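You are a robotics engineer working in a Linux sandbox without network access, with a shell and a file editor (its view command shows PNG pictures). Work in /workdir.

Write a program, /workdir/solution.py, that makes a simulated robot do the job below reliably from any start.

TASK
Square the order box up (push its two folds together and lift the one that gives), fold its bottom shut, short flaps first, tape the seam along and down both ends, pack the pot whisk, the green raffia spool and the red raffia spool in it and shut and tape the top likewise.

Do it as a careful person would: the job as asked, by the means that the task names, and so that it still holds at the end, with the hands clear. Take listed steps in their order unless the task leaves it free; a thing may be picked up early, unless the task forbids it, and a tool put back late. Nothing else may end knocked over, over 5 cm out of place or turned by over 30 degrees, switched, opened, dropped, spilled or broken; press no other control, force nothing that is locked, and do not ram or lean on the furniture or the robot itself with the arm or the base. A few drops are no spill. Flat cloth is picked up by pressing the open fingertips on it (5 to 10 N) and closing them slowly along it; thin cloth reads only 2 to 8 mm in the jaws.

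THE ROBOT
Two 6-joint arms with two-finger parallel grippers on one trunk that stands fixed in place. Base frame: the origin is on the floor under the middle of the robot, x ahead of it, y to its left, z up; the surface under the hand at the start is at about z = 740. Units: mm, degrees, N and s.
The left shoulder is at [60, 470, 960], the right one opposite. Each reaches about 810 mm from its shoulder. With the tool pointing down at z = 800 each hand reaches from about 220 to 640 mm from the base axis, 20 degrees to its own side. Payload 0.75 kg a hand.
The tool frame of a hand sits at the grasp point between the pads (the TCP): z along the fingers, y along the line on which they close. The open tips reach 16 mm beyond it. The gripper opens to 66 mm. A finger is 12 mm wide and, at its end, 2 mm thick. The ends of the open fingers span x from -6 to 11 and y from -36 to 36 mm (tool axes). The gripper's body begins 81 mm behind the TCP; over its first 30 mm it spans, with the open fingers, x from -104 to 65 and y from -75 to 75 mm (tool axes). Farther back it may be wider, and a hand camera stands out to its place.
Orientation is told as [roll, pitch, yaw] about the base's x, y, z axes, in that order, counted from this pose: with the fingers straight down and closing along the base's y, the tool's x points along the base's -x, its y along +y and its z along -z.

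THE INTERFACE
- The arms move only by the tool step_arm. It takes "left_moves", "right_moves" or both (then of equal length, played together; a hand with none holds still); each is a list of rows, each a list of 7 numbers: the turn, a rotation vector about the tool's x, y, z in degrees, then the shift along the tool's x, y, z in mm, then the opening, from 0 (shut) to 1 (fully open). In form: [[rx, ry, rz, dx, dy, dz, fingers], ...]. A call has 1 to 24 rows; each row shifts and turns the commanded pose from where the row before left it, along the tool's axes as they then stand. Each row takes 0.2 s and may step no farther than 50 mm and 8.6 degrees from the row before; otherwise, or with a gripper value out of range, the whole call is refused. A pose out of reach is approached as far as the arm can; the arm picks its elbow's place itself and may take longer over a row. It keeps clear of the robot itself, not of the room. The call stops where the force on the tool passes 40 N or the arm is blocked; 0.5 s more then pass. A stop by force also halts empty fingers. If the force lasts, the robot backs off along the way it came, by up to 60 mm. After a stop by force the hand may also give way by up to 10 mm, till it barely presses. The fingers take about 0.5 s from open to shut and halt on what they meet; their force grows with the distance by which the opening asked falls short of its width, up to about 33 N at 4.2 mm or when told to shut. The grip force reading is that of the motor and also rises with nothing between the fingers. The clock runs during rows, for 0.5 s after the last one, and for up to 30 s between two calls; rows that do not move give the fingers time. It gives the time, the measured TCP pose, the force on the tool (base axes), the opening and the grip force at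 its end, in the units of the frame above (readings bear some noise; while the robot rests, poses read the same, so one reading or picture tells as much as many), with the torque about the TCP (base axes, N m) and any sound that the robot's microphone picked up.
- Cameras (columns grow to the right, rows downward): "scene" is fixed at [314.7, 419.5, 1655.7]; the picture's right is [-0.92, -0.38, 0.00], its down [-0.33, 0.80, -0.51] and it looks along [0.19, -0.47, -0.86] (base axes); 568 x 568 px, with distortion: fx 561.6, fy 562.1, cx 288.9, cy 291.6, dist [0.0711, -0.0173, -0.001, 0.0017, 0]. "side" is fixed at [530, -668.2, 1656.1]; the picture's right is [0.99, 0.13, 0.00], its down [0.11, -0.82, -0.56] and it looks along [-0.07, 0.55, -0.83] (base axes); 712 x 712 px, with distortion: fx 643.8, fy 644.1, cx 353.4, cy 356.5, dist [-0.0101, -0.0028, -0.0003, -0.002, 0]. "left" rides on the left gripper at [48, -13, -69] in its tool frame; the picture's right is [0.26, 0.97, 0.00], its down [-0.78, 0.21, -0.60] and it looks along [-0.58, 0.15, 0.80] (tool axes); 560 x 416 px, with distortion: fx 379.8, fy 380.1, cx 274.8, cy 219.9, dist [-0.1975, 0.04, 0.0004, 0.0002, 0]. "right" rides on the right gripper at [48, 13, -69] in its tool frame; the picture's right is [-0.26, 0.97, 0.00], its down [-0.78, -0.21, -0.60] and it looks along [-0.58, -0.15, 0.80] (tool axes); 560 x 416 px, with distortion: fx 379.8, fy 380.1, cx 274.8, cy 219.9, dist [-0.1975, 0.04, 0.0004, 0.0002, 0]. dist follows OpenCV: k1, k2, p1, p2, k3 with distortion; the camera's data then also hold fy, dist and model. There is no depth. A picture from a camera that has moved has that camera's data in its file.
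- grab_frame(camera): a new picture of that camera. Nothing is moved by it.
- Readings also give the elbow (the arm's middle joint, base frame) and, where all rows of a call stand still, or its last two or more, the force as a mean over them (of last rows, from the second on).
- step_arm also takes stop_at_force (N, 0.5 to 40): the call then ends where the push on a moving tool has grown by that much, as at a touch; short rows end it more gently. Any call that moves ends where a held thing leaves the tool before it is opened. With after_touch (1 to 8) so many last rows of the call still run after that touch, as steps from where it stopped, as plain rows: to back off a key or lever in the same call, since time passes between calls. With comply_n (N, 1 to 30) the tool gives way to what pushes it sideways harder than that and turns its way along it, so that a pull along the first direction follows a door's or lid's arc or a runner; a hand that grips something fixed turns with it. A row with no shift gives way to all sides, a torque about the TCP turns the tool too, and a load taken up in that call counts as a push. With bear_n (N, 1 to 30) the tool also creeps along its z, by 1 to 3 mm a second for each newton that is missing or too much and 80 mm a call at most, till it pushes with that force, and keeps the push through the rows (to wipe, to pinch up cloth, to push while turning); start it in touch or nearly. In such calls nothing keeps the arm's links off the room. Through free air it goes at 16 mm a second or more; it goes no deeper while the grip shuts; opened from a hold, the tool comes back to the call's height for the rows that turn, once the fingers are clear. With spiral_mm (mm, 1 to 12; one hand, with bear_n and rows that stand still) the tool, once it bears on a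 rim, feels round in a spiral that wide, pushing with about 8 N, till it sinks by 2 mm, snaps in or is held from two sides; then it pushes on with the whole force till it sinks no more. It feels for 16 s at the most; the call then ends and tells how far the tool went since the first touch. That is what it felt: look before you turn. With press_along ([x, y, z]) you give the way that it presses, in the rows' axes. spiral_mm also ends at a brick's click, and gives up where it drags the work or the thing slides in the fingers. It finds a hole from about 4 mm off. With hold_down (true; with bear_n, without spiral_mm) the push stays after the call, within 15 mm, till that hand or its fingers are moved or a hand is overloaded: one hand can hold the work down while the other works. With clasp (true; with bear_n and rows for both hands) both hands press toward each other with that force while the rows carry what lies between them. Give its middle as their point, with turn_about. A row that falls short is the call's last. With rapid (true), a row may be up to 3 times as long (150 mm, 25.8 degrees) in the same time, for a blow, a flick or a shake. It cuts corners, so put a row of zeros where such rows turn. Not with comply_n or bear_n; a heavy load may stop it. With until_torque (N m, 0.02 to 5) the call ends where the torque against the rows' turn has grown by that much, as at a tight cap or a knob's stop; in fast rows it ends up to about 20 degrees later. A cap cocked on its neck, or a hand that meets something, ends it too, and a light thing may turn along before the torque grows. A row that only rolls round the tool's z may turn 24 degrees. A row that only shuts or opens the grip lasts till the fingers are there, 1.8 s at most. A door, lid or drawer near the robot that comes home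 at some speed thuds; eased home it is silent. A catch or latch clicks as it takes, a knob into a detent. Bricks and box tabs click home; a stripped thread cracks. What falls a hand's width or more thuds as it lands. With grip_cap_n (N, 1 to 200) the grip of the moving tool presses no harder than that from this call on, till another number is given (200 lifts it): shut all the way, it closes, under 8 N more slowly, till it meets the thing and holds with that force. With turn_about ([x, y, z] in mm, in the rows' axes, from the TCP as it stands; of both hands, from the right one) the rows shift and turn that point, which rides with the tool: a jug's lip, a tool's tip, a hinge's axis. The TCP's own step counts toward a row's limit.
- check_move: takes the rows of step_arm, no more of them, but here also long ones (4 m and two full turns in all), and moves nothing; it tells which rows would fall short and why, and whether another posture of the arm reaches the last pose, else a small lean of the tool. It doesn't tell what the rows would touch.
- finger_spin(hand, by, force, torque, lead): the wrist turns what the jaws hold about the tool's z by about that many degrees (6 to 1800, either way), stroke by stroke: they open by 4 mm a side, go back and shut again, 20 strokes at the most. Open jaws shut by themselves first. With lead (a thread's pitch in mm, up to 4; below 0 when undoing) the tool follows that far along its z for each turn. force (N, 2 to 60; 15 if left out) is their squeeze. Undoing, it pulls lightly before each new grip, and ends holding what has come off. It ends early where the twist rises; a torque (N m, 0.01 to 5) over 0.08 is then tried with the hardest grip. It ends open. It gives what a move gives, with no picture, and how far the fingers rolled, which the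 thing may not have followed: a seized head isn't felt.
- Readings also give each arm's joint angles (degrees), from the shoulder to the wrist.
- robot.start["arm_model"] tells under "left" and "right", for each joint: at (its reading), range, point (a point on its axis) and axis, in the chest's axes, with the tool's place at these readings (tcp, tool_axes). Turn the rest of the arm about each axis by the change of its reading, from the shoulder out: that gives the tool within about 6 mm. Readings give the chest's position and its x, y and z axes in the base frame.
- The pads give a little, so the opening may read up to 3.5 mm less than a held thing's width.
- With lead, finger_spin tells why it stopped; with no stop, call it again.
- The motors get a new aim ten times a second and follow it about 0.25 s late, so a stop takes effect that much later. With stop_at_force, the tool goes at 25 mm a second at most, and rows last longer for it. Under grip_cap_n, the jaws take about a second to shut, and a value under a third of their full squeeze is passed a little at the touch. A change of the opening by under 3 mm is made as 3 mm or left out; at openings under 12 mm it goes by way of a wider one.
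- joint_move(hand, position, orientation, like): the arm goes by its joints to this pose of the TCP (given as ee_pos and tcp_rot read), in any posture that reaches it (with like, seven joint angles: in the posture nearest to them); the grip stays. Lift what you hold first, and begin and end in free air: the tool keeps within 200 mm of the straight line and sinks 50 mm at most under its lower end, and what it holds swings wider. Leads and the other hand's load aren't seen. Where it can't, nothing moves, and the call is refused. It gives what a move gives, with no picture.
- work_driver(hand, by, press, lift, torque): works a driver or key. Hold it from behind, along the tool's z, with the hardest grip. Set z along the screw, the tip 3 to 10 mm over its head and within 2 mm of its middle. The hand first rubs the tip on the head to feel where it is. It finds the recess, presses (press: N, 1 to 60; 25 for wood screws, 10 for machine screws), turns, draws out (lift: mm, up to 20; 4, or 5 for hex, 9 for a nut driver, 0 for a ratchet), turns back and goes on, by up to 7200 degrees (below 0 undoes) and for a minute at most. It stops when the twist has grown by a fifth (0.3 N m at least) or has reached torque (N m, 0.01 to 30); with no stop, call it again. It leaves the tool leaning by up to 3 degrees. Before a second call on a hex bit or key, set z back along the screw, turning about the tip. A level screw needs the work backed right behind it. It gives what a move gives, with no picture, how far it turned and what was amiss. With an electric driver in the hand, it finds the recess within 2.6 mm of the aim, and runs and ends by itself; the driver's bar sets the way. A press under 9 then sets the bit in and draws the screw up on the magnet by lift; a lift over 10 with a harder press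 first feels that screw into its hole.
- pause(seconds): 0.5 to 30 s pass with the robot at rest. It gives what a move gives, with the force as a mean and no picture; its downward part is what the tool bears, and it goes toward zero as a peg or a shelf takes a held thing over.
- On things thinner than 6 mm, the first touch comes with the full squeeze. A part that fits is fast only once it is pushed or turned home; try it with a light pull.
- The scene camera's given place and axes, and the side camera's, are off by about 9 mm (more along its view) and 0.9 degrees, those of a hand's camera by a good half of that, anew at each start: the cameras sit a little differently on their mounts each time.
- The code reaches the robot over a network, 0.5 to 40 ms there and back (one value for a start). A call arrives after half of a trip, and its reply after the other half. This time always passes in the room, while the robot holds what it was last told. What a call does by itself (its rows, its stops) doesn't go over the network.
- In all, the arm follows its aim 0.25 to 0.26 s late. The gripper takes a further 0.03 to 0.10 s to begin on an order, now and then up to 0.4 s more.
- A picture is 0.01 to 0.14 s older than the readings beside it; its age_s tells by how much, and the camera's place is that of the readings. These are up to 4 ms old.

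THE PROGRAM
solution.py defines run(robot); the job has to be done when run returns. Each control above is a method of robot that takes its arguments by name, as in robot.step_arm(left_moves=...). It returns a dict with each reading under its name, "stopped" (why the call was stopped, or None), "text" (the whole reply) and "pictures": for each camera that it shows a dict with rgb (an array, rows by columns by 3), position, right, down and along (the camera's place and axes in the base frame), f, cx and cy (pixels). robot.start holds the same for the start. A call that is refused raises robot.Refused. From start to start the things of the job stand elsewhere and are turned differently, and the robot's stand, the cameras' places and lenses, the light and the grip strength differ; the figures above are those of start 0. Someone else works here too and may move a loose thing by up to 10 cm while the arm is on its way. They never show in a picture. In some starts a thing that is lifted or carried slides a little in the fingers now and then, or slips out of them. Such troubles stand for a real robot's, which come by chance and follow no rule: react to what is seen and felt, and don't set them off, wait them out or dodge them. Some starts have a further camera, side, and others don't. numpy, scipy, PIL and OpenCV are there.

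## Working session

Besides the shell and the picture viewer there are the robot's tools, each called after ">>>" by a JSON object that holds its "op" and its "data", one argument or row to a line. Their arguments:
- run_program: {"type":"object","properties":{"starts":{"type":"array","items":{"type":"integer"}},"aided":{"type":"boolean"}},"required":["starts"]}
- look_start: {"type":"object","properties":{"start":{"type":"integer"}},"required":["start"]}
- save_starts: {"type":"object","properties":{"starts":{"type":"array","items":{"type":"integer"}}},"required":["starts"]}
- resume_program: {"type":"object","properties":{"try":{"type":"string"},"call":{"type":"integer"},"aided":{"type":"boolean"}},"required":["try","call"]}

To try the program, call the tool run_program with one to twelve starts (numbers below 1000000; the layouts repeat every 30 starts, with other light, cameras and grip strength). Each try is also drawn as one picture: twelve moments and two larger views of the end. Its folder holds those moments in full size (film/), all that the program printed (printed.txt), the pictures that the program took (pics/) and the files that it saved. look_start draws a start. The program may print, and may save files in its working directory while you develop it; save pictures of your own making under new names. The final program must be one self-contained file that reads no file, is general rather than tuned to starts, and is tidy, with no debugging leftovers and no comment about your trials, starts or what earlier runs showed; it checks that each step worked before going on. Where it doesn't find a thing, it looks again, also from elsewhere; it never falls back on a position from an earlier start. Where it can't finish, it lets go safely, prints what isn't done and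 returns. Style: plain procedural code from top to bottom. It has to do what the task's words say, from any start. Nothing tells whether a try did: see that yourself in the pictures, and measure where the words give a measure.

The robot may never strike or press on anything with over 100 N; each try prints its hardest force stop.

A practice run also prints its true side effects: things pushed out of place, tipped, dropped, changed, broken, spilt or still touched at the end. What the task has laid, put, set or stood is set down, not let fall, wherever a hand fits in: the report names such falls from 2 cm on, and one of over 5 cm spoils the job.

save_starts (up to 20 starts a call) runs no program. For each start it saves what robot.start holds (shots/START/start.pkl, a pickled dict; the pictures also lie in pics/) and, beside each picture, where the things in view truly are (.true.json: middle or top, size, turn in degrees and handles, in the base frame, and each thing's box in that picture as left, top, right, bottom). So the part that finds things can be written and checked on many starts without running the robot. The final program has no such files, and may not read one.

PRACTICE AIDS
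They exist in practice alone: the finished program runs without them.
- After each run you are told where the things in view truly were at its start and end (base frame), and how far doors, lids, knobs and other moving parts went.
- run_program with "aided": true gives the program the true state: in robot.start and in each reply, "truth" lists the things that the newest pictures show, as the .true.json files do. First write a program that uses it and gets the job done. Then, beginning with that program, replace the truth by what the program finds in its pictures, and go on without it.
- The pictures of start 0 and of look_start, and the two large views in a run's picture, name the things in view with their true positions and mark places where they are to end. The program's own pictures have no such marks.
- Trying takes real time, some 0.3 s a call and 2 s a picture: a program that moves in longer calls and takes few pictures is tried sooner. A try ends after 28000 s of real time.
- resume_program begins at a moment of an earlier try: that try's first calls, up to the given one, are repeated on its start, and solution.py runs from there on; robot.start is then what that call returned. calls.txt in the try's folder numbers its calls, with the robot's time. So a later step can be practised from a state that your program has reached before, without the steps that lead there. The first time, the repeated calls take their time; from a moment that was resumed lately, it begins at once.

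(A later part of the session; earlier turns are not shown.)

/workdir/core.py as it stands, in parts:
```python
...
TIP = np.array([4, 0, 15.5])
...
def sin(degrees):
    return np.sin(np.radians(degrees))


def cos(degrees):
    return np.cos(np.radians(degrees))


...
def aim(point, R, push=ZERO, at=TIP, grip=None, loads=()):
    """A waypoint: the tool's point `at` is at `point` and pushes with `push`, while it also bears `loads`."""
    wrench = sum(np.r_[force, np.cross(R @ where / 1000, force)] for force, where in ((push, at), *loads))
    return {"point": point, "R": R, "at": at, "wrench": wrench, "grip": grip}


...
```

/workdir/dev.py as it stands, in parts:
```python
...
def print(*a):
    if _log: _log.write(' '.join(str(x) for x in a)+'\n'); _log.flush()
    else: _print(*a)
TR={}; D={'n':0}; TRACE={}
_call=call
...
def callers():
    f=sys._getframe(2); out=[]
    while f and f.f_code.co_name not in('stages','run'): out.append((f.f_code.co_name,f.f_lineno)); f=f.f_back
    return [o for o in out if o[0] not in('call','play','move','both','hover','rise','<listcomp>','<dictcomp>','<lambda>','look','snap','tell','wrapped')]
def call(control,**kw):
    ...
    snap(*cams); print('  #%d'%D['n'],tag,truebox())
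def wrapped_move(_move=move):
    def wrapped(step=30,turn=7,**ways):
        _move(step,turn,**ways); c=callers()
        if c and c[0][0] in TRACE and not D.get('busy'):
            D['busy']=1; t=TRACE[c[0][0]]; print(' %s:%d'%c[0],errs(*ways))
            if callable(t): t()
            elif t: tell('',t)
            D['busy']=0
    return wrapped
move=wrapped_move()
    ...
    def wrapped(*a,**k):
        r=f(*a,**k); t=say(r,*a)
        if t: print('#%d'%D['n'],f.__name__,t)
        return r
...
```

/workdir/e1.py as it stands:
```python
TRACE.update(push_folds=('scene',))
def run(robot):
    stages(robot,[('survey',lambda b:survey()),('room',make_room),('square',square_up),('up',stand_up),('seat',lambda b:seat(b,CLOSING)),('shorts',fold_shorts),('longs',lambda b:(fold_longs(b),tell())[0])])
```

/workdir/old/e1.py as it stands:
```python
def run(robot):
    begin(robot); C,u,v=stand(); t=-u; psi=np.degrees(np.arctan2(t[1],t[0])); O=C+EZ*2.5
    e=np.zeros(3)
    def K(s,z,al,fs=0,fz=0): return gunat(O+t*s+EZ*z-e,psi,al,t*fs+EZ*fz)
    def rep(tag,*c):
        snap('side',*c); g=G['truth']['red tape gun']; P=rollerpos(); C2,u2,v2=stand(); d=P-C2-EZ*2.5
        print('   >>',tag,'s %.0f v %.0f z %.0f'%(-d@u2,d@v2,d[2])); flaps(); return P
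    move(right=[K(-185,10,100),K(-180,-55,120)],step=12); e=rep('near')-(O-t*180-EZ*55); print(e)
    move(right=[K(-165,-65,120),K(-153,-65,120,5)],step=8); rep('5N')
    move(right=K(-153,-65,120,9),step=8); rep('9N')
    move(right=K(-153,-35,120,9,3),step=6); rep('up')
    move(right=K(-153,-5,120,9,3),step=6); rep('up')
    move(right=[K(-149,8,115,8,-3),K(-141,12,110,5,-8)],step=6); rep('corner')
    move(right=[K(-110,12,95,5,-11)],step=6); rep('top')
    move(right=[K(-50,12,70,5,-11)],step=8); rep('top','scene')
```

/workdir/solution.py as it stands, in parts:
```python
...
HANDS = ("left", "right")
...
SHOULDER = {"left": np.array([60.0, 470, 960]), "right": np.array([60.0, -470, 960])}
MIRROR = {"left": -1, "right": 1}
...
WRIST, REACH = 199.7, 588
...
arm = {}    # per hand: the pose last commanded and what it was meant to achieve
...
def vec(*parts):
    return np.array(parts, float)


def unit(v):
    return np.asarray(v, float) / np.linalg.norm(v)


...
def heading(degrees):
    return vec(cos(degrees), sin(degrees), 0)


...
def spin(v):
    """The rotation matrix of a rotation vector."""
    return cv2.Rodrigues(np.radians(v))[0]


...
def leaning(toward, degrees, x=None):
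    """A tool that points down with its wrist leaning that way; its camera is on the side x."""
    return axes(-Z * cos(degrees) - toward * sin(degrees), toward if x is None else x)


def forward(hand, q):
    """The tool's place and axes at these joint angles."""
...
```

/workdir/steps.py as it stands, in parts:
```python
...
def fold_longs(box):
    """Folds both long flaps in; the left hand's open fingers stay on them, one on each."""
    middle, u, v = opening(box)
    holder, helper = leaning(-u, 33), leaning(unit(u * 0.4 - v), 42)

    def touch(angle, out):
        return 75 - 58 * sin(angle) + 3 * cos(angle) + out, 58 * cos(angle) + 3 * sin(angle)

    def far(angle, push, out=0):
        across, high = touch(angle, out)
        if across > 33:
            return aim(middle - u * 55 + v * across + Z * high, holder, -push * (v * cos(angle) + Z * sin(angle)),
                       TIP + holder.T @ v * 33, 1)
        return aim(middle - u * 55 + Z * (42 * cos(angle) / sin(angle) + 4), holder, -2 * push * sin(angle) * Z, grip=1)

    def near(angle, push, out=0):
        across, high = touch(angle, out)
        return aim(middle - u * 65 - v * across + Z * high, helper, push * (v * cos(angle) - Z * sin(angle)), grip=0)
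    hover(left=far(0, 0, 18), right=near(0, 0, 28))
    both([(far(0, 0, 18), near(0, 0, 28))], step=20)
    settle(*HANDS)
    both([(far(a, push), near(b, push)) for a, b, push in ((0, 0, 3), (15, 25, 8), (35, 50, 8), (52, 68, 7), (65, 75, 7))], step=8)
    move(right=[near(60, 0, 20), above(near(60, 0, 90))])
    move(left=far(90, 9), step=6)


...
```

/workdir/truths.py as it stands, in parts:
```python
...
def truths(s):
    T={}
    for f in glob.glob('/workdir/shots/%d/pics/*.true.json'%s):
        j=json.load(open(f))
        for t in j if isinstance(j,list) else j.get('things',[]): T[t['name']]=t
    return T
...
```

```bash
cd /workdir && ./L 220
```

```text
/workdir/runs/052_start7/
resumed 051_start7/state/87.1.pkl room 0.5
 push_folds:793 l e[1 2 0] F[-12 15 -8] w0 q[49 33 40 10 92 -35] | r e[-2 -1 -6] F[-8 0 -5] w66 q[3 3 83 15 95 -0]
  #55  T[425 -197 746] yaw -85 wz 0 th 2 bot 0 0 0 0 top 0 0 0 0
 push_folds:794 l e[4 1 1] F[3 -2 4] w0 q[49 45 78 15 43 -46] | r e[-6 -1 -6] F[-1 -1 4] w66 q[2 26 116 23 42 -20]
  #57  T[425 -197 746] yaw -85 wz 0 th 2 bot 0 0 0 0 top 0 0 0 0
 push_folds:796 l e[2 -1 6] F[-10 14 10] w0 q[50 47 78 15 42 -45] | r e[2 2 4] F[-11 -3 11] w66 q[3 28 115 24 40 -21]
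  #62  T[425 -197 746] yaw -85 wz 0 th 2 bot 0 0 0 0 top 0 0 0 0
 push_folds:798 l e[3 -0 2] F[-8 10 2] w0 q[50 47 77 15 42 -45] | r e[2 2 2] F[2 -1 -7] w66 q[3 27 114 23 42 -19]
  #64  T[425 -197 746] yaw -85 wz 0 th 2 bot 0 0 0 0 top 0 0 0 0
 push_folds:800 l e[3 -0 -0] F[-2 13 8] w0 q[50 49 74 14 44 -44] | r e[-3 2 -0] F[7 -12 -5] w66 q[5 26 116 23 40 -18]
  #67  T[425 -198 746] yaw -85 wz 0 th 2 bot 0 0 0 0 top 0 0 0 0
 push_folds:808 l e[0 -0 -0] F[-9 27 10] w0 q[50 49 74 14 44 -44] | r e[-3 -0 -1] F[8 -23 -4] w66 q[5 23 116 22 43 -16]
  #69  T[422 -197 757] yaw -86 wz 0 th 10 bot 0 0 0 0 top 0 0 0 0
 push_folds:810 l e[1 -0 -0] F[-3 13 8] w0 q[50 49 74 14 44 -44] | r e[1 0 3] F[0 -12 0] w66 q[9 15 113 19 52 -8]
  #72  T[424 -186 787] yaw -85 wz 0 th 36 bot 0 0 0 0 top 0 0 0 0
 push_folds:811 l e[4 5 -6] F[11 -8 -5] w0 q[49 45 75 13 48 -44] | r e[3 -10 -0] F[-9 -12 12] w66 q[27 14 101 16 60 16]
  #74  T[426 -126 819] yaw -88 wz 0 th 92 bot 0 0 0 0 top 0 0 0 0
 push_folds:812 l e[2 -1 -1] F[-0 -0 -7] w0 q[45 22 80 12 65 -44]
  #76  T[423 -119 818] yaw -87 wz 0 th 96 bot 0 0 0 0 top 0 0 0 0
 push_folds:813 r e[3 -5 5] F[-9 -10 17] w66 q[39 26 91 15 55 28]
  #78  T[422 -71 797] yaw -87 wz 0 th 135 bot 0 0 0 0 top 0 0 0 0
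 push_folds:815 r e[-1 1 -3] F[2 1 -6] w66 q[27 10 93 15 72 18]
  #81  T[420 -119 819] yaw -86 wz 0 th 91 bot 0 0 0 0 top 0 0 0 0
#85 find_box [416 -123 -86 91] 0.92 T[420 -119 819] yaw -86 wz 0 th 91 bot 0 0 0 0 top 0 0 0 0
== MARK square call 85 t 131.2
#102 find_box [381 -149 -47 84 -3 3 -0 4] 0.88 T[386 -143 875] yaw -48 wz 100 th 84 bot 0 0 0 1 top 0 0 1 0
== MARK up call 102 t 158.0
#116 find_box [384 -150 -50 91 -7 -0 1 4] 0.81 T[389 -145 876] yaw -49 wz 100 th 91 bot -1 0 0 1 top 0 0 1 0
== MARK seat call 116 t 180.1
#129 find_box [383 -149 -49 86 90 90 1 3] 0.85 T[387 -145 876] yaw -50 wz 100 th 87 bot 103 103 0 0 top 0 0 1 0
== MARK shorts call 129 t 210.1
  #136  T[361 -165 876] yaw -46 wz 100 th 88 bot 91 93 37 12 top 0 0 1 -1
== MARK longs call 136 t 225.3
```

```bash
cd /workdir && python3 - <<'E'
s=open('dev.py').read()
s=s.replace('''        _move(step,turn,**ways); c=callers()
''','''        c=callers(); ways={h:w if isinstance(w,list) else [w] for h,w in ways.items()}; n=max(map(len,ways.values()))
        if c and c[0][0] in SPLIT and n>1 and sys._getframe(1).f_code.co_name!='hover':
            for i in range(n): wrapped(step,turn,**{h:w[min(i,len(w)-1)] for h,w in ways.items()})
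            return
        _move(step,turn,**ways)
''').replace("TRACE={}","TRACE={}; SPLIT=set()").replace("'tell','wrapped')","'tell','wrapped','<genexpr>')")
open('dev.py','w').write(s)
s=open('e1.py').read()
s=s.replace("TRACE.update(push_folds=('scene',))","TRACE.update(fold_longs=('scene','side')); SPLIT.add('fold_longs')")
open('e1.py','w').write(s)
E
./mk see.py steps.py dev.py e1.py; sed -n '/^def fold_longs/,/^def raised/p' old/steps_v1.py | head -40
```

```text
def fold_longs(H, u):
    """Folds both long flaps in; the left hand's open fingers stay on them, one on each."""
    v = np.cross(Z, u)
    holder, helper = leaning(-u, 33), leaning(unit(u * 0.4 - v), 42)

    def touch(angle, out):
        return 73 - 58 * sin(angle) + 3 * cos(angle) + out, 58 * cos(angle) + 3 * sin(angle)

    def far(angle, push, out=0):
        across, high = touch(angle, out)
        if across > 33:
            return aim(H - u * 55 + v * across + Z * high, holder, -push * (v * cos(angle) + Z * sin(angle)), TIP + holder.T @ v * 33, 1)
        return aim(H - u * 55 + Z * (40 * cos(angle) / sin(angle) + 2), holder, -2 * push * sin(angle) * Z, grip=1)

    def near(angle, push, out=0):
        across, high = touch(angle, out)
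        return aim(H - u * 65 - v * across + Z * high, helper, push * (v * cos(angle) - Z * sin(angle)), grip=0)
    hover((far(0, 0, 18), near(0, 0, 28))); settle(*HANDS); tell('hover',('scene','left','right'))
    both([(far(0, 0, 18), near(0, 0, 28))], step=20); settle(*HANDS); err('beside'); tell()
    for a, b, push in ((0, 0, 3), (15, 25, 8), (35, 50, 8), (52, 68, 7), (65, 75, 7)):
        both([(far(a, push), near(b, push))], step=8); err(a); tell()
    move(right=[near(60, 0, 20), above(near(60, 0, 90))])
    move(left=far(90, 9), step=6); err('held'); tell()


ROLLER, PINCH, GUN_MIDDLE = vec(142, -52, 0), vec(-57, -17, 0), vec(20, -8, 0)
GRASP, SWING = vec(0, 0, -8), 50


def raised_handle(g, a, dip):
```

>>> {"op": "resume_program", "data": {
  "try": "052_start7",
  "call": 129,
  "aided": true
}}

```text
start 7: the program ran to its end; ended at 228 s after 22 calls; force stops 0; side effects: order box back bottom is still touched; picture: runs/053_start7/film.png
truly, at the start (base frame, mm): order box middle [418.0, -122.0, 742.0], turned -85.0 degrees; pot whisk middle [418.0, 147.0, 764.0], turned 85.0 degrees; order box inside top [364.0, -126.0, 818.0], turned -85.0 degrees; green raffia spool middle [327.0, 262.0, 768.0], turned 8.0 degrees; red raffia spool middle [539.0, 269.0, 768.0], turned 23.0 degrees; order box front bottom flap middle [320.0, -130.0, 742.0], turned to 0.0 degrees (shut 90.0, open 0.0); order box left bottom flap middle [318.0, -67.0, 748.0], turned to 0.0 degrees (shut 90.0, open 0.0); order box left wall middle [413.0, -59.0, 748.0], turned to 2.0 degrees (shut 90.0, open 0.0); order box back bottom flap middle [332.0, -279.0, 751.0], turned to 0.0 degrees (shut 90.0, open 0.0); order box back wall middle [430.0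, -271.0, 751.0], turned to 178.0 degrees (shut 90.0, open 0.0); order box left top flap middle [507.0, -51.0, 748.0], turned to 0.0 degrees (shut 90.0, open 0.0); order box front top flap middle [517.0, -113.0, 742.0], turned to 0.0 degrees (shut 90.0, open 0.0); order box right bottom flap middle [341.0, -341.0, 744.0], turned to -0.0 degrees (shut 90.0, open 0.0); order box right wall middle [436.0, -334.0, 744.0], turned to 2.0 degrees (shut 90.0, open 0.0); order box back top flap middle [529.0, -263.0, 751.0], turned to 0.0 degrees (shut 90.0, open 0.0); order box right top flap middle [530.0, -326.0, 744.0], turned to -0.0 degrees (shut 90.0, open 0.0)
truly, at the end (base frame, mm): order box middle [303.0, -214.0, 876.0], turned -47.0 degrees; pot whisk middle [461.0, 161.0, 764.0], turned 90.0 degrees; order box inside top [359.0, -162.0, 931.0], turned -47.0 degrees; green raffia spool middle [327.0, 262.0, 768.0], turned 8.0 degrees; red raffia spool middle [539.0, 269.0, 768.0], turned 23.0 degrees; order box back bottom flap middle [413.0, -120.0, 974.0], turned to 13.4 degrees (shut 90.0, open 0.0); order box left bottom flap middle [291.0, -91.0, 932.0], turned to 91.8 degrees (shut 90.0, open 0.0); order box back wall middle [419.0, -114.0, 876.0], turned to 92.2 degrees (shut 90.0, open 0.0); order box front bottom flap middle [320.0, -198.0, 967.0], turned to 37.4 degrees (shut 90.0, open 0.0); order box left wall middle [267.0, -62.0, 876.0], turned to 87.8 degrees (shut 90.0, open 0.0); order box right bottom flap middle [431.0, -238.0, 931.0], turned to 93.6 degrees (shut 90.0, open 0.0); order box back top flap middle [420.0, -114.0, 778.0], turned to -1.5 degrees (shut 90.0, open 0.0); order box left top flap middle [267.0, -62.0, 781.0], turned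 to 0.0 degrees (shut 90.0, open 0.0); order box right wall middle [455.0, -267.0, 876.0], turned to 87.8 degrees (shut 90.0, open 0.0); order box front top flap middle [304.0, -213.0, 778.0], turned to 2.0 degrees (shut 90.0, open 0.0); order box right top flap middle [455.0, -267.0, 782.0], turned to -0.0 degrees (shut 90.0, open 0.0)
truly, parts that move: order box front bottom flap turns from 90 (shut) to 0 (open) degrees: 0 at the start, 0 to 77 on the way, 37.4 at the end; order box left bottom flap turns from 90 (shut) to 0 (open) degrees: 0 at the start, -11.5 to 154.1 on the way, 91.8 at the end; order box left wall turns from 90 (shut) to 0 (open) degrees: 2 at the start, 2 to 135 on the way, 87.8 at the end; order box back bottom flap turns from 90 (shut) to 0 (open) degrees: 0 at the start, -13.8 to 32 on the way, 13.4 at the end; order box back wall turns from 90 (shut) to 0 (open) degrees: 178 at the start, 45 to 178 on the way, 92.2 at the end; order box left top flap turns from 90 (shut) to 0 (open) degrees: 0 at the start, 0 to 0 on the way, 0 at the end; order box front top flap turns from 90 (shut) to 0 (open) degrees: 0 at the start, 0 to 5 on the way, 2 at the end; order box right bottom flap turns from 90 (shut) to 0 (open) degrees: -0 at the start, -11.8 to 157.3 on the way, 93.6 at the end
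```

```bash
cd /workdir && ./L 220; ./Y 4 380 - side 1:9 385 -150 950 200
```

```text
/workdir/runs/053_start7/
resumed 052_start7/state/210.1.pkl shorts 0.7
 fold_longs:913 l e[-0 3 -1] F[-5 10 -3] w66 q[60 35 40 -6 71 11] | r e[-2 -3 0] F[6 6 2] w0 q[52 -27 122 11 43 -15]
  #131  T[387 -145 876] yaw -50 wz 100 th 87 bot 103 103 0 0 top 0 0 1 0
 fold_longs:914 l e[1 0 -1] F[5 -6 1] w66 q[60 35 54 -7 59 12] | r e[-3 -2 -0] F[0 -1 4] w0 q[52 -23 133 15 29 -21]
  #133  T[387 -145 876] yaw -50 wz 100 th 87 bot 103 103 0 0 top 0 0 1 0
 fold_longs:916 l e[-3 -1 -0] F[-7 20 -5] w66 q[62 35 53 -8 60 15] | r e[-0 1 1] F[-8 -6 -1] w0 q[51 -17 128 16 29 -22]
  #136  T[387 -144 876] yaw -50 wz 100 th 87 bot 97 97 4 2 top 0 0 1 0
 fold_longs:916 l e[5 4 -1] F[-2 23 -4] w66 q[63 37 52 -9 60 16] | r e[-3 2 -1] F[-11 -9 3] w0 q[51 -12 124 18 27 -25]
  #138  T[390 -140 876] yaw -51 wz 100 th 87 bot 97 96 20 13 top 0 0 1 1
 fold_longs:916 l e[7 6 0] F[-1 21 3] w66 q[65 38 51 -10 60 17] | r e[-2 1 -1] F[-11 -10 6] w0 q[50 -7 122 20 26 -28]
  #140  T[389 -141 876] yaw -51 wz 100 th 87 bot 97 96 46 32 top 0 0 1 0
 fold_longs:916 l e[28 16 -4] F[7 -2 15] w66 q[64 39 51 -12 59 19] | r e[-1 1 -1] F[-7 -8 6] w0 q[50 -4 122 23 23 -30]
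  #142  T[389 -141 876] yaw -51 wz 100 th 87 bot 96 94 67 28 top 0 0 1 0
 fold_longs:916 l e[34 21 -4] F[9 -4 16] w66 q[64 39 54 -13 57 19] | r e[-1 1 -2] F[-4 -5 8] w0 q[49 -3 122 25 22 -33]
  #144  T[389 -142 876] yaw -51 wz 100 th 87 bot 96 94 77 24 top 0 0 2 0
 fold_longs:917 r e[-1 0 -1] F[6 6 -1] w0 q[50 -9 125 21 24 -28]
  #146  T[370 -157 876] yaw -49 wz 100 th 87 bot 95 93 62 13 top 0 0 5 -1
 fold_longs:917 r e[0 -2 2] F[1 1 -5] w0 q[53 -28 123 9 44 -13]
  #148  T[361 -164 876] yaw -47 wz 100 th 87 bot 94 93 37 13 top 0 0 2 -1
 fold_longs:918 l e[6 6 -1] F[0 -1 23] w66 q[66 39 57 -12 54 21]
  #150  T[361 -164 876] yaw -47 wz 100 th 88 bot 91 93 37 13 top 0 0 2 -1
  #151  T[361 -164 876] yaw -47 wz 100 th 88 bot 91 93 37 13 top 0 0 2 -1
== MARK longs call 151 t 228.1Traceback (most recent call last):
  File "/workdir/./Y", line 18, in <module>
    sheet(ims,'/workdir/v/a.png',int(sys.argv[1]),int(sys.argv[2]))
    ~~~~~^^^^^^^^^^^^^^^^^^^^^^^^^^^^^^^^^^^^^^^^^^^^^^^^^^^^^^^^^^
  File "/workdir/sheet.py", line 11, in sheet
    h=max(i.shape[0] for i in ims)
ValueError: max() iterable argument is empty
```

View /workdir/v/a.png

```text
The path /workdir/v/a.png does not exist. Please provide a valid path.
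```

```bash
cd /workdir && ./Y 4 380 - scene 1:9 385 -150 950 200
```

```text
(no output)
```

View /workdir/v/a.png

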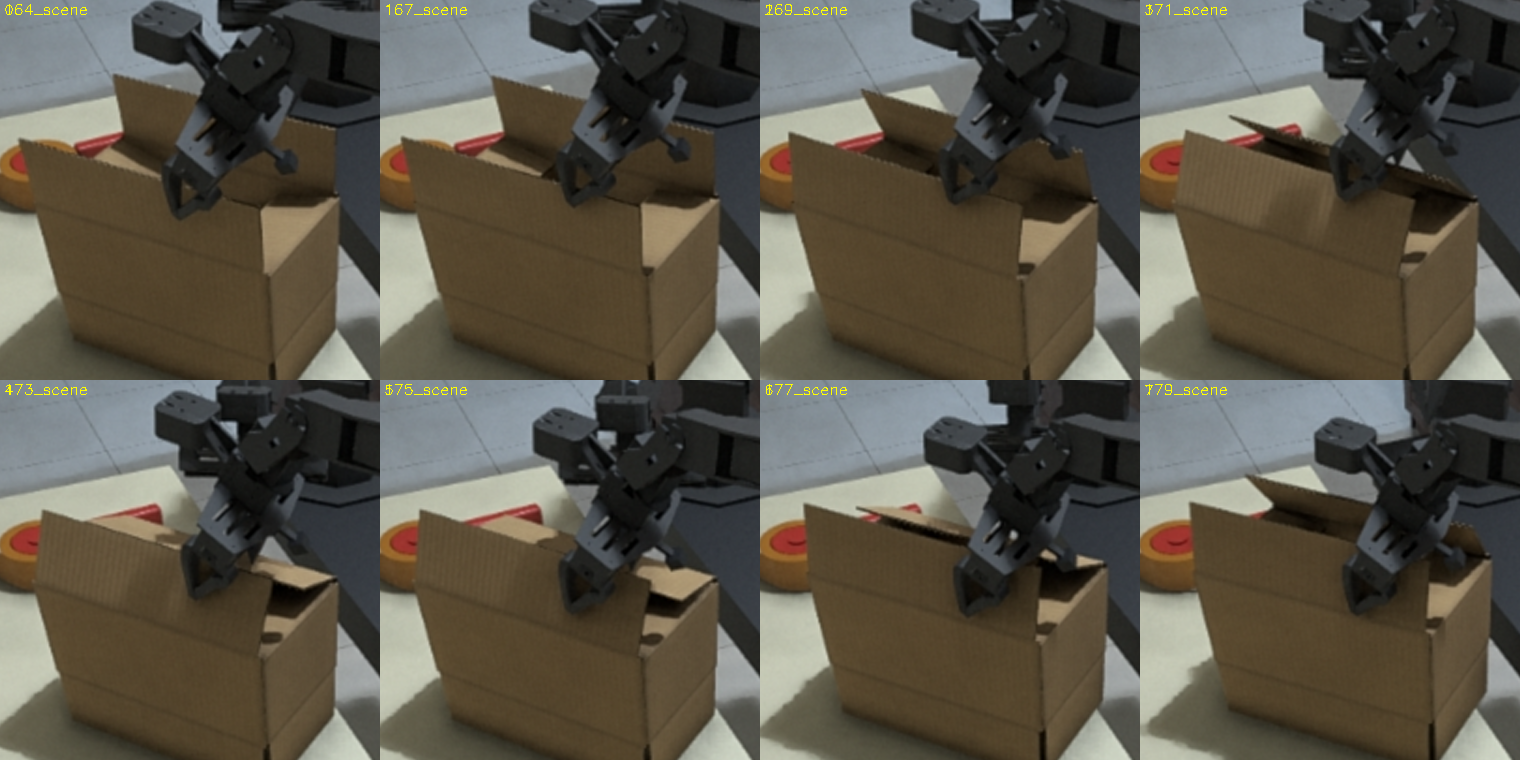

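```bash
cd /workdir && python3 - <<'E'
s=open('steps.py').read()
a=s.index("    def far(angle, push, out=0):"); b=s.index('    def near(angle, push, out=0):')
s=s[:a]+'''    def far(angle, push, out=0):
        across, high = touch(angle, out) if angle < 50 else (33, 42 * cos(angle) / sin(angle) + 4)
        return aim(middle - u * 55 + v * across + Z * high, holder, -push * (v * cos(angle) * (angle < 65) + Z * sin(angle)),
                   TIP + holder.T @ v * 33, 1)

'''+s[b:]
s=s.replace("((0, 0, 3), (15, 25, 8), (35, 50, 8), (52, 68, 7), (65, 75, 7))], step=8)","\n          ((0, 0, 3), (15, 25, 8), (35, 50, 9), (48, 66, 9), (60, 75, 9), (70, 78, 9))], step=8)").replace("push in \n","push in\n")
s=s.replace("move(left=far(90, 9), step=6)","move(left=far(90, 18), step=6)")
open('steps.py','w').write(s)
E
./mk see.py steps.py dev.py e1.py
```

```text
(no output)
```

>>> {"op": "resume_program", "data": {
  "try": "052_start7",
  "call": 129,
  "aided": true
}}

```text
start 7: the program ran to its end; ended at 230 s after 26 calls; force stops 0; side effects: order box back is still touched; order box back bottom is still touched; picture: runs/054_start7/film.png
truly, at the start (base frame, mm): order box middle [418.0, -122.0, 742.0], turned -85.0 degrees; pot whisk middle [418.0, 147.0, 764.0], turned 85.0 degrees; order box inside top [364.0, -126.0, 818.0], turned -85.0 degrees; green raffia spool middle [327.0, 262.0, 768.0], turned 8.0 degrees; red raffia spool middle [539.0, 269.0, 768.0], turned 23.0 degrees; order box front bottom flap middle [320.0, -130.0, 742.0], turned to 0.0 degrees (shut 90.0, open 0.0); order box left bottom flap middle [318.0, -67.0, 748.0], turned to 0.0 degrees (shut 90.0, open 0.0); order box left wall middle [413.0, -59.0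, 748.0], turned to 2.0 degrees (shut 90.0, open 0.0); order box back bottom flap middle [332.0, -279.0, 751.0], turned to 0.0 degrees (shut 90.0, open 0.0); order box back wall middle [430.0, -271.0, 751.0], turned to 178.0 degrees (shut 90.0, open 0.0); order box left top flap middle [507.0, -51.0, 748.0], turned to 0.0 degrees (shut 90.0, open 0.0); order box front top flap middle [517.0, -113.0, 742.0], turned to 0.0 degrees (shut 90.0, open 0.0); order box right bottom flap middle [341.0, -341.0, 744.0], turned to -0.0 degrees (shut 90.0, open 0.0); order box right wall middle [436.0, -334.0, 744.0], turned to 2.0 degrees (shut 90.0, open 0.0); order box back top flap middle [529.0, -263.0, 751.0], turned to 0.0 degrees (shut 90.0, open 0.0); order box right top flap middle [530.0, -326.0, 744.0], turned to -0.0 degrees (shut 90.0, open 0.0)
truly, at the end (base frame, mm): order box middle [302.0, -223.0, 877.0], turned -46.0 degrees; pot whisk middle [461.0, 161.0, 764.0], turned 90.0 degrees; order box inside top [357.0, -169.0, 931.0], turned -46.0 degrees; green raffia spool middle [327.0, 262.0, 768.0], turned 8.0 degrees; red raffia spool middle [539.0, 269.0, 768.0], turned 23.0 degrees; order box left bottom flap middle [288.0, -99.0, 932.0], turned to 91.7 degrees (shut 90.0, open 0.0); order box back bottom flap middle [409.0, -126.0, 974.0], turned to 15.8 degrees (shut 90.0, open 0.0); order box back wall middle [416.0, -119.0, 876.0], turned to 92.2 degrees (shut 90.0, open 0.0); order box front bottom flap middle [321.0, -205.0, 966.0], turned to 41.9 degrees (shut 90.0, open 0.0); order box left wall middle [262.0, -71.0, 876.0], turned to 87.8 degrees (shut 90.0, open 0.0); order box right bottom flap middle [431.0, -242.0, 931.0], turned to 93.4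 degrees (shut 90.0, open 0.0); order box back top flap middle [417.0, -119.0, 778.0], turned to -1.3 degrees (shut 90.0, open 0.0); order box left top flap middle [262.0, -71.0, 781.0], turned to 0.0 degrees (shut 90.0, open 0.0); order box right wall middle [457.0, -271.0, 877.0], turned to 87.8 degrees (shut 90.0, open 0.0); order box front top flap middle [303.0, -222.0, 778.0], turned to 1.8 degrees (shut 90.0, open 0.0); order box right top flap middle [457.0, -271.0, 782.0], turned to -0.0 degrees (shut 90.0, open 0.0)
truly, parts that move: order box front bottom flap turns from 90 (shut) to 0 (open) degrees: 0 at the start, 0 to 83.9 on the way, 41.9 at the end; order box left bottom flap turns from 90 (shut) to 0 (open) degrees: 0 at the start, 0 to 103.3 on the way, 91.7 at the end; order box left wall turns from 90 (shut) to 0 (open) degrees: 2 at the start, 2 to 87.8 on the way, 87.8 at the end; order box back bottom flap turns from 90 (shut) to 0 (open) degrees: 0 at the start, 0 to 34.6 on the way, 15.8 at the end; order box back wall turns from 90 (shut) to 0 (open) degrees: 178 at the start, 92.2 to 178 on the way, 92.2 at the end; order box left top flap turns from 90 (shut) to 0 (open) degrees: 0 at the start, 0 to 0 on the way, 0 at the end; order box front top flap turns from 90 (shut) to 0 (open) degrees: 0 at the start, -0.2 to 4.8 on the way, 1.8 at the end; order box right bottom flap turns from 90 (shut) to 0 (open) degrees: -0 at the start, -0 to 103.5 on the way, 93.4 at the end
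```

```bash
cd /workdir && ./L 220
```

```text
/workdir/runs/054_start7/
resumed 052_start7/state/210.1.pkl shorts 0.7
 fold_longs:911 l e[0 3 -1] F[-11 19 -10] w66 q[60 35 40 -6 71 10] | r e[-3 -3 0] F[6 5 3] w0 q[52 -27 122 10 43 -15]
  #131  T[387 -145 876] yaw -50 wz 100 th 87 bot 103 103 0 0 top 0 0 1 0
 fold_longs:912 l e[1 1 -4] F[9 -17 4] w66 q[60 35 55 -7 58 13] | r e[-3 -2 0] F[0 -0 4] w0 q[52 -23 133 15 29 -20]
  #133  T[387 -145 876] yaw -50 wz 100 th 87 bot 103 103 0 0 top 0 0 1 0
 fold_longs:914 l e[-4 -1 6] F[-6 19 -5] w66 q[62 35 52 -8 60 14] | r e[-1 1 1] F[-6 -7 -2] w0 q[51 -17 128 16 29 -23]
  #138  T[386 -143 876] yaw -50 wz 100 th 87 bot 99 99 4 3 top 0 0 1 0
 fold_longs:914 l e[3 2 5] F[4 10 3] w66 q[63 36 50 -9 61 15] | r e[-5 1 -2] F[-11 -10 2] w0 q[51 -12 125 18 27 -26]
  #140  T[390 -141 876] yaw -51 wz 100 th 87 bot 99 97 20 14 top 0 0 1 1
 fold_longs:914 l e[3 4 5] F[-3 26 1] w65 q[65 38 50 -10 61 17] | r e[-4 1 -0] F[-12 -12 6] w0 q[50 -8 123 22 25 -29]
  #142  T[390 -141 876] yaw -51 wz 100 th 88 bot 91 93 43 33 top 0 0 1 1
 fold_longs:914 l e[22 15 2] F[3 18 6] w65 q[64 39 50 -11 61 17] | r e[-4 -0 5] F[-15 -16 12] w0 q[50 -5 122 23 24 -31]
  #144  T[391 -140 876] yaw -51 wz 100 th 88 bot 91 93 55 30 top 0 0 0 2
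 fold_longs:914 l e[25 14 4] F[9 1 13] w66 q[64 39 52 -12 58 19] | r e[-4 -0 -4] F[-4 -2 10] w0 q[49 -3 122 26 22 -34]
  #146  T[388 -143 876] yaw -51 wz 100 th 87 bot 91 93 78 31 top 0 0 3 0
 fold_longs:914 l e[25 13 10] F[7 -6 17] w66 q[64 39 53 -12 57 19] | r e[-5 -1 -5] F[-1 -2 10] w0 q[50 -3 123 25 21 -33]
  #148  T[388 -143 876] yaw -51 wz 100 th 87 bot 91 93 83 34 top 0 0 3 0
 fold_longs:916 r e[-2 0 0] F[5 6 0] w0 q[50 -9 126 21 24 -29]
  #150  T[377 -153 876] yaw -50 wz 100 th 87 bot 91 93 55 20 top 0 0 4 -2
 fold_longs:916 r e[-1 0 0] F[1 1 -4] w0 q[53 -28 123 9 44 -13]
  #152  T[360 -169 876] yaw -45 wz 100 th 87 bot 91 93 42 15 top 0 0 2 -1
 fold_longs:917 l e[-0 3 -2] F[4 -13 20] w66 q[66 39 56 -11 54 21]
  #154  T[359 -172 876] yaw -46 wz 100 th 88 bot 91 93 41 15 top 0 0 1 -1
  #155  T[359 -172 876] yaw -46 wz 100 th 88 bot 91 93 41 15 top 0 0 1 -1
== MARK longs call 155 t 230.3
```

```bash
cd /workdir && python3 - <<'E'
s=open('steps.py').read()
a=s.index("    holder, helper = leaning(-u, 33)"); b=s.index('    def touch(angle, out):')
s=s[:a]+'''    holder, helper = leaning(heading(box[2] + 150), 33), leaning(unit(u * 0.4 - v), 46, -u)

'''+s[b:]
s=s.replace('''if angle < 50 else (33, 42 * cos(angle) / sin(angle) + 4)
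        return aim(middle - u * 55 + v * across + Z * high, holder, -push * (v * cos(angle) * (angle < 65) + Z * sin(angle)),
                   TIP + holder.T @ v * 33, 1)''','''if angle < 55 else (29, 46 * cos(angle) / sin(angle) + 4)
        return aim(middle - u * 45 + v * across + Z * high, holder, -push * (v * cos(angle) * (angle < 65) + Z * sin(angle)),
                   TIP - Y * 33, 1)''').replace("middle - u * 65 - v * across","middle - u * 38 - v * across")
open('steps.py','w').write(s)
s=open('dev.py').read()
s=s.replace("def wrapped_move(",'''from scipy.spatial import cKDTree
def _g(x,y,z): return np.array([[a,b,15.5-c] for a in np.linspace(*x,max(2,int((x[1]-x[0])/10))) for b in np.linspace(*y,max(2,int((y[1]-y[0])/10))) for c in np.linspace(*z,max(2,int((z[1]-z[0])/10)))])
def hand_points(h,q,grip):
    p,R=forward(h,q); w=33*grip
    P=[_g((-22,22),(-75,75),(97,118)),_g((45,65),(MIRROR[h]*13-12,MIRROR[h]*13+12),(85,115)),_g((-104,-55),(-31,31),(118,158)),_g((-35,35),(-30,30),(97,230))]
    P+=[np.array([[x,s*(w+y),15.5-t] for t in range(0,97,8) for x in(-1-min(t,54)*.3*0,10+min(t,54)*.22,-min(t,54)*.3) for y in(0,1.4+min(t,60)*.38)]) for s in(-1,1)]
    wr=p-R[:,2]*WRIST; Rs=spin(Z*MIRROR[h]*q[0])@spin(Y*q[1]); el=SHOULDER[h]+Rs@vec(60,0,300)
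    return np.vstack([p+np.vstack(P)@R.T]+[wr+(el-wr)*t+d*25 for t in np.linspace(0,1,20) for d in(X,-X,Y,-Y,Z,-Z)])
_play=play
def play(plan,**o):
    n=len(next(iter(plan.values()))); top=(1e3,0)
    for i in sorted({*range(0,n,3),n-1}):
        P=[hand_points(h,*[(plan[h][i] if h in plan else arm[h]).get(k,arm[h][k]) for k in('q','grip')]) for h in HANDS]
        d,j=cKDTree(P[0]).query(P[1],distance_upper_bound=60); k=d.argmin()
        if d[k]<top[0]: top=(d[k],i,P[1][k])
    if top[0]<22: print('   CLOSE %.0f row %d/%d'%(top[0],top[1],n),top[2],'%s:%d'%(callers()+[('',0)])[0])
    return _play(plan,**o)
def wrapped_move(''')
open('dev.py','w').write(s)
E
./mk see.py steps.py dev.py e1.py; python3 -c "
from solution import *
h=leaning(heading(-48.5+150),33); print(h@Y*100, heading(41.5)*100)"
```

```text
[98 20 -0] [75 66 0]
```

```bash
cd /workdir && sed -i 's/                   TIP - Y \* 33, 1)/                   TIP + Y * 33, 1)/' steps.py && ./mk see.py steps.py dev.py e1.py
```

```text
(no output)
```

>>> {"op": "resume_program", "data": {
  "try": "052_start7",
  "call": 129,
  "aided": true
}}

```text
start 7: the program ran to its end; ended at 230 s after 24 calls; force stops 0; side effects: order box back bottom is still touched; order box front bottom is still touched; picture: runs/055_start7/film.png
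truly, at the start (base frame, mm): order box middle [418.0, -122.0, 742.0], turned -85.0 degrees; pot whisk middle [418.0, 147.0, 764.0], turned 85.0 degrees; order box inside top [364.0, -126.0, 818.0], turned -85.0 degrees; green raffia spool middle [327.0, 262.0, 768.0], turned 8.0 degrees; red raffia spool middle [539.0, 269.0, 768.0], turned 23.0 degrees; order box front bottom flap middle [320.0, -130.0, 742.0], turned to 0.0 degrees (shut 90.0, open 0.0); order box left bottom flap middle [318.0, -67.0, 748.0], turned to 0.0 degrees (shut 90.0, open 0.0); order box left wall middle [413.0, -59.0, 748.0], turned to 2.0 degrees (shut 90.0, open 0.0); order box back bottom flap middle [332.0, -279.0, 751.0], turned to 0.0 degrees (shut 90.0, open 0.0); order box back wall middle [430.0, -271.0, 751.0], turned to 178.0 degrees (shut 90.0, open 0.0); order box left top flap middle [507.0, -51.0, 748.0], turned to 0.0 degrees (shut 90.0, open 0.0); order box front top flap middle [517.0, -113.0, 742.0], turned to 0.0 degrees (shut 90.0, open 0.0); order box right bottom flap middle [341.0, -341.0, 744.0], turned to -0.0 degrees (shut 90.0, open 0.0); order box right wall middle [436.0, -334.0, 744.0], turned to 2.0 degrees (shut 90.0, open 0.0); order box back top flap middle [529.0, -263.0, 751.0], turned to 0.0 degrees (shut 90.0, open 0.0); order box right top flap middle [530.0, -326.0, 744.0], turned to -0.0 degrees (shut 90.0, open 0.0)
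truly, at the end (base frame, mm): order box middle [332.0, -190.0, 876.0], turned -49.0 degrees; pot whisk middle [461.0, 161.0, 764.0], turned 90.0 degrees; order box inside top [390.0, -139.0, 931.0], turned -49.0 degrees; green raffia spool middle [327.0, 262.0, 768.0], turned 8.0 degrees; red raffia spool middle [539.0, 269.0, 768.0], turned 23.0 degrees; order box left bottom flap middle [324.0, -66.0, 932.0], turned to 91.8 degrees (shut 90.0, open 0.0); order box front bottom flap middle [361.0, -164.0, 938.0], turned to 89.1 degrees (shut 90.0, open 0.0); order box back bottom flap middle [422.0, -118.0, 937.0], turned to 90.4 degrees (shut 90.0, open 0.0); order box left wall middle [299.0, -36.0, 876.0], turned to 87.7 degrees (shut 90.0, open 0.0); order box back wall middle [451.0, -92.0, 876.0], turned to 92.3 degrees (shut 90.0, open 0.0); order box right bottom flap middle [459.0, -216.0, 931.0], turned to 93.6 degrees (shut 90.0, open 0.0); order box left top flap middle [300.0, -36.0, 781.0], turned to 0.0 degrees (shut 90.0, open 0.0); order box front top flap middle [333.0, -189.0, 778.0], turned to 1.8 degrees (shut 90.0, open 0.0); order box back top flap middle [450.0, -93.0, 778.0], turned to 1.1 degrees (shut 90.0, open 0.0); order box right wall middle [484.0, -246.0, 876.0], turned to 87.7 degrees (shut 90.0, open 0.0); order box right top flap middle [484.0, -246.0, 782.0], turned to -0.0 degrees (shut 90.0, open 0.0)
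truly, parts that move: order box front bottom flap turns from 90 (shut) to 0 (open) degrees: 0 at the start, 0 to 89.1 on the way, 89.1 at the end; order box left bottom flap turns from 90 (shut) to 0 (open) degrees: 0 at the start, 0 to 103.3 on the way, 91.8 at the end; order box left wall turns from 90 (shut) to 0 (open) degrees: 2 at the start, 2 to 87.7 on the way, 87.7 at the end; order box back bottom flap turns from 90 (shut) to 0 (open) degrees: 0 at the start, 0 to 90.4 on the way, 90.4 at the end; order box back wall turns from 90 (shut) to 0 (open) degrees: 178 at the start, 92.3 to 178 on the way, 92.3 at the end; order box left top flap turns from 90 (shut) to 0 (open) degrees: 0 at the start, 0 to 0 on the way, 0 at the end; order box front top flap turns from 90 (shut) to 0 (open) degrees: 0 at the start, -0.1 to 2 on the way, 1.8 at the end; order box right bottom flap turns from 90 (shut) to 0 (open) degrees: -0 at the start, -0 to 103.5 on the way, 93.6 at the end
```

```bash
cd /workdir && ./L 220;  ./Y 4 380 - scene 1:13 385 -150 950 200
```

```text
/workdir/runs/055_start7/
resumed 052_start7/state/210.1.pkl shorts 0.7
 fold_longs:911 l e[-1 0 -0] F[-10 12 -6] w66 q[53 36 40 15 73 -27] | r e[-3 -1 2] F[7 4 3] w0 q[43 -30 126 22 41 76]
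  #131  T[387 -145 876] yaw -50 wz 100 th 87 bot 103 103 0 0 top 0 0 1 0
 fold_longs:912 l e[1 0 -4] F[8 -12 2] w66 q[53 35 54 16 61 -31] | r e[-3 -1 0] F[2 -1 3] w0 q[43 -26 138 33 27 63]
  #133  T[387 -145 876] yaw -50 wz 100 th 87 bot 103 103 0 0 top 0 0 1 0
 fold_longs:914 l e[-3 -2 2] F[-4 10 -2] w66 q[56 35 53 15 62 -27] | r e[1 1 1] F[-8 -6 0] w0 q[43 -19 132 34 26 61]
  #136  T[385 -145 877] yaw -49 wz 100 th 87 bot 99 98 5 3 top 0 0 1 1
 fold_longs:914 l e[5 2 1] F[-3 20 -5] w66 q[56 36 52 14 62 -25] | r e[-0 -0 -1] F[-12 -10 3] w0 q[43 -14 129 34 25 59]
  #138  T[394 -140 876] yaw -49 wz 100 th 87 bot 98 97 20 16 top 0 0 0 1
 fold_longs:914 l e[5 2 2] F[9 1 7] w66 q[58 37 53 12 60 -23] | r e[-1 -1 -2] F[-10 -8 4] w0 q[42 -9 127 40 23 54]
  #140  T[392 -142 876] yaw -49 wz 100 th 87 bot 98 97 49 32 top 0 0 1 1
 fold_longs:914 l e[4 3 1] F[8 1 9] w66 q[59 37 54 12 59 -23] | r e[-1 -1 -2] F[-8 -7 6] w0 q[43 -6 126 43 21 50]
  #142  T[392 -142 876] yaw -49 wz 100 th 88 bot 91 93 67 46 top 0 0 2 1
 fold_longs:914 l e[2 1 0] F[6 -2 10] w66 q[60 38 54 12 58 -23] | r e[-0 -1 -2] F[-3 -4 8] w0 q[42 -4 126 46 20 46]
  #144  T[392 -141 876] yaw -49 wz 100 th 88 bot 91 93 76 60 top 0 0 1 1
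 fold_longs:914 l e[-2 -1 -1] F[6 -10 10] w66 q[61 38 56 12 55 -24] | r e[-0 -0 -1] F[-1 -0 6] w0 q[43 -4 127 48 19 44]
  #146  T[393 -141 876] yaw -49 wz 100 th 88 bot 91 93 78 72 top 0 0 0 2
 fold_longs:916 r e[1 -1 -1] F[6 6 -2] w0 q[42 -10 130 42 22 51]
  #148  T[392 -142 876] yaw -49 wz 100 th 88 bot 91 93 69 73 top 0 0 1 1
 fold_longs:916 r e[2 -2 1] F[1 0 -6] w0 q[43 -31 127 21 41 76]
  #150  T[392 -142 876] yaw -49 wz 100 th 88 bot 91 93 69 73 top 0 0 1 1
 fold_longs:917 l e[-2 -1 -0] F[8 -12 22] w65 q[61 38 58 13 53 -24]
  #152  T[392 -142 876] yaw -49 wz 100 th 88 bot 91 93 89 90 top 0 0 1 1
  #153  T[392 -142 876] yaw -49 wz 100 th 88 bot 91 93 89 90 top 0 0 1 1
== MARK longs call 153 t 230.1
```

```bash
cd /workdir; cat truths.py; python3 - <<'E'
from truths import truths
import numpy as np
for s in range(30):
    t=truths(s); o=[]
    for n in ('order box','red tape gun','pot whisk','green raffia spool','red raffia spool'):
        o.append('%4d %4d %4d'%(*t[n]['centre'][:2],t[n]['yaw']) if n in t else '      ?       ')
    print('%2d'%s,' | '.join(o),[k for k in t if 'order box' not in k and k not in('red tape gun','pot whisk','green raffia spool','red raffia spool')])
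E
```

```text
from lib0 import *
import json,glob
def truths(s):
    T={}
    for f in glob.glob('/workdir/shots/%d/pics/*.true.json'%s):
        j=json.load(open(f))
        for t in j if isinstance(j,list) else j.get('things',[]): T[t['name']]=t
    return T
def corners(t,T):
    n=t['name']
    if 'centre' not in t: return None
    c=np.array(t['centre'])
    if 'spool' in n:
        a=np.linspace(0,6.283,24); return np.array([c+vec(26*np.cos(x),26*np.sin(x),z) for x in a for z in(-28,28)])
    if 'flap' in n:
        ax=unit(t['axis']); e=unit(c-np.array(t['pivot'])); w=73 if('left' in n or 'right' in n) else 135.5
        w-=4*(w<100)
        return np.array([c+ax*w*i+e*34.5*j+np.cross(ax,e)*1.75*k for i in(-1,1) for j in(-1,1) for k in(-1,1)])
def truecam(cam,things,R0=None):
    T={t['name']:t for t in things}; H,Wd=cam['rgb'].shape[:2]; data=[]
    for t in things:
        P=corners(t,T)
        if P is None or 'box' not in t: continue
        b=np.array(t['box'],float)
        if b[0]>2 and b[1]>2 and b[2]<Wd-2 and b[3]<H-2: data.append((P,b))
    def mk(x):
        R=Rot.from_rotvec(x[:3],degrees=True).as_matrix(); c=dict(cam); c['position']=cam['position']+x[3:]
        for k in('right','down','along'): c[k]=R@cam[k]
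        return c
    def res(x):
        c=mk(x); return np.concatenate([np.r_[project(c,P).min(0),project(c,P).max(0)]-b for P,b in data]+[x[3:]/30,x[:3]/10])
    if len(data)<2: return None
    s=least_squares(res,np.zeros(6),loss='soft_l1'); return s.x,np.abs(s.fun[:-6]).mean(),len(data),mk(s.x)
 0  511 -188  -96 |       ?        |  432   15  -86 |  552  115 -164 |  372  189  163 []
 1  440   24  -73 |       ?        |  502  256  -90 |  316  254  142 |  427  340  110 []
 2  439 -192  -98 |       ?        |  381  177 -168 |  577  145  142 |  285   51   89 []
 3  455 -102 -116 |       ?        |  297  252 -175 |  457  136    3 |  433  234  152 ['leaflet']
 4  452  -71  -98 |       ?        |  396  185  110 |  489  318  -18 |  603  228  -92 []
 5  548 -264  -86 |  532 -633   34 |  374   50   25 |  505  148  -73 |  501   16  127 []
 6  425  -85  -90 |       ?        |  478  112  -99 |  341  249  -45 |  601  241 -105 []
 7  418 -122  -85 |       ?        |  418  147   85 |  327  262    8 |  539  269   23 []
 8  425 -185  -90 |       ?        |  443   30  -90 |  351  214  -40 |  544  189  176 []
 9  411 -194  -74 |       ?        |  423   17   94 |  293  166 -153 |  457  101 -157 ['leaflet']
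10  475 -135  -90 |       ?        |  382  158  151 |  630  189 -151 |  559  273  -26 []
11  458 -164  -64 |       ?        |  383   57  -76 |  451  203   40 |  581  151   23 []
12  425 -135  -90 |       ?        |  443   80  -90 |  340  206 -114 |  574  199 -153 []
13  465 -161  -89 |       ?        |  532   70  -76 |  391  210    2 |  322  134  141 []
14  435  -99  -72 |       ?        |  460  154  104 |  552  282  -25 |  416  258 -125 ['leaflet']
15  425 -185  -90 |       ?        |  443   30  -90 |  457  211    2 |  383  145   60 []
16  437 -208 -102 |  557 -617    5 |  393   94  178 |  556  105   98 |  320  120  -92 ['leaflet']
17  425  -85  -90 |       ?        |  477   95  -90 |  321  227  -20 |  437  285  179 []
18  436 -108  -62 |       ?        |  463  170  -97 |  468  328  128 |  677  214 -115 []
19  383  -88  -78 |       ?        |  457  151  -98 |  409  374 -174 |  501  277  117 []
20  442 -106  -79 |       ?        |  429   90  -85 |  365  313  154 |  504  270   79 []
21  462 -169 -106 |       ?        |  421   66  -80 |  369  306  -77 |  524  221   72 []
22  432 -159  -83 |       ?        |  404   93   85 |  419  173  -25 |  588  145  -12 []
23  395 -129  -94 |       ?        |  461  111  104 |  391  274  -95 |  310  290   78 []
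24  386 -200  -78 |       ?        |  445   71  -89 |  374  219 -153 |  477  218   90 []
25  398 -167 -101 |       ?        |  465   60  -91 |  416  233 -119 |  396  138   19 []
26  357  -87  -72 |       ?        |  386  128  -78 |  344  257 -116 |  489  235 -165 []
27  475 -185  -90 |  499 -601   10 |  493   30  -90 |  375  186 -164 |  587  119 -177 []
28  474  -47  -76 |       ?        |  501  158   84 |  309  250  160 |  457  297  -27 ['leaflet']
29  415 -194  -77 |       ?        |  461   30  -98 |  557  232 -121 |  508  122  -80 []
```

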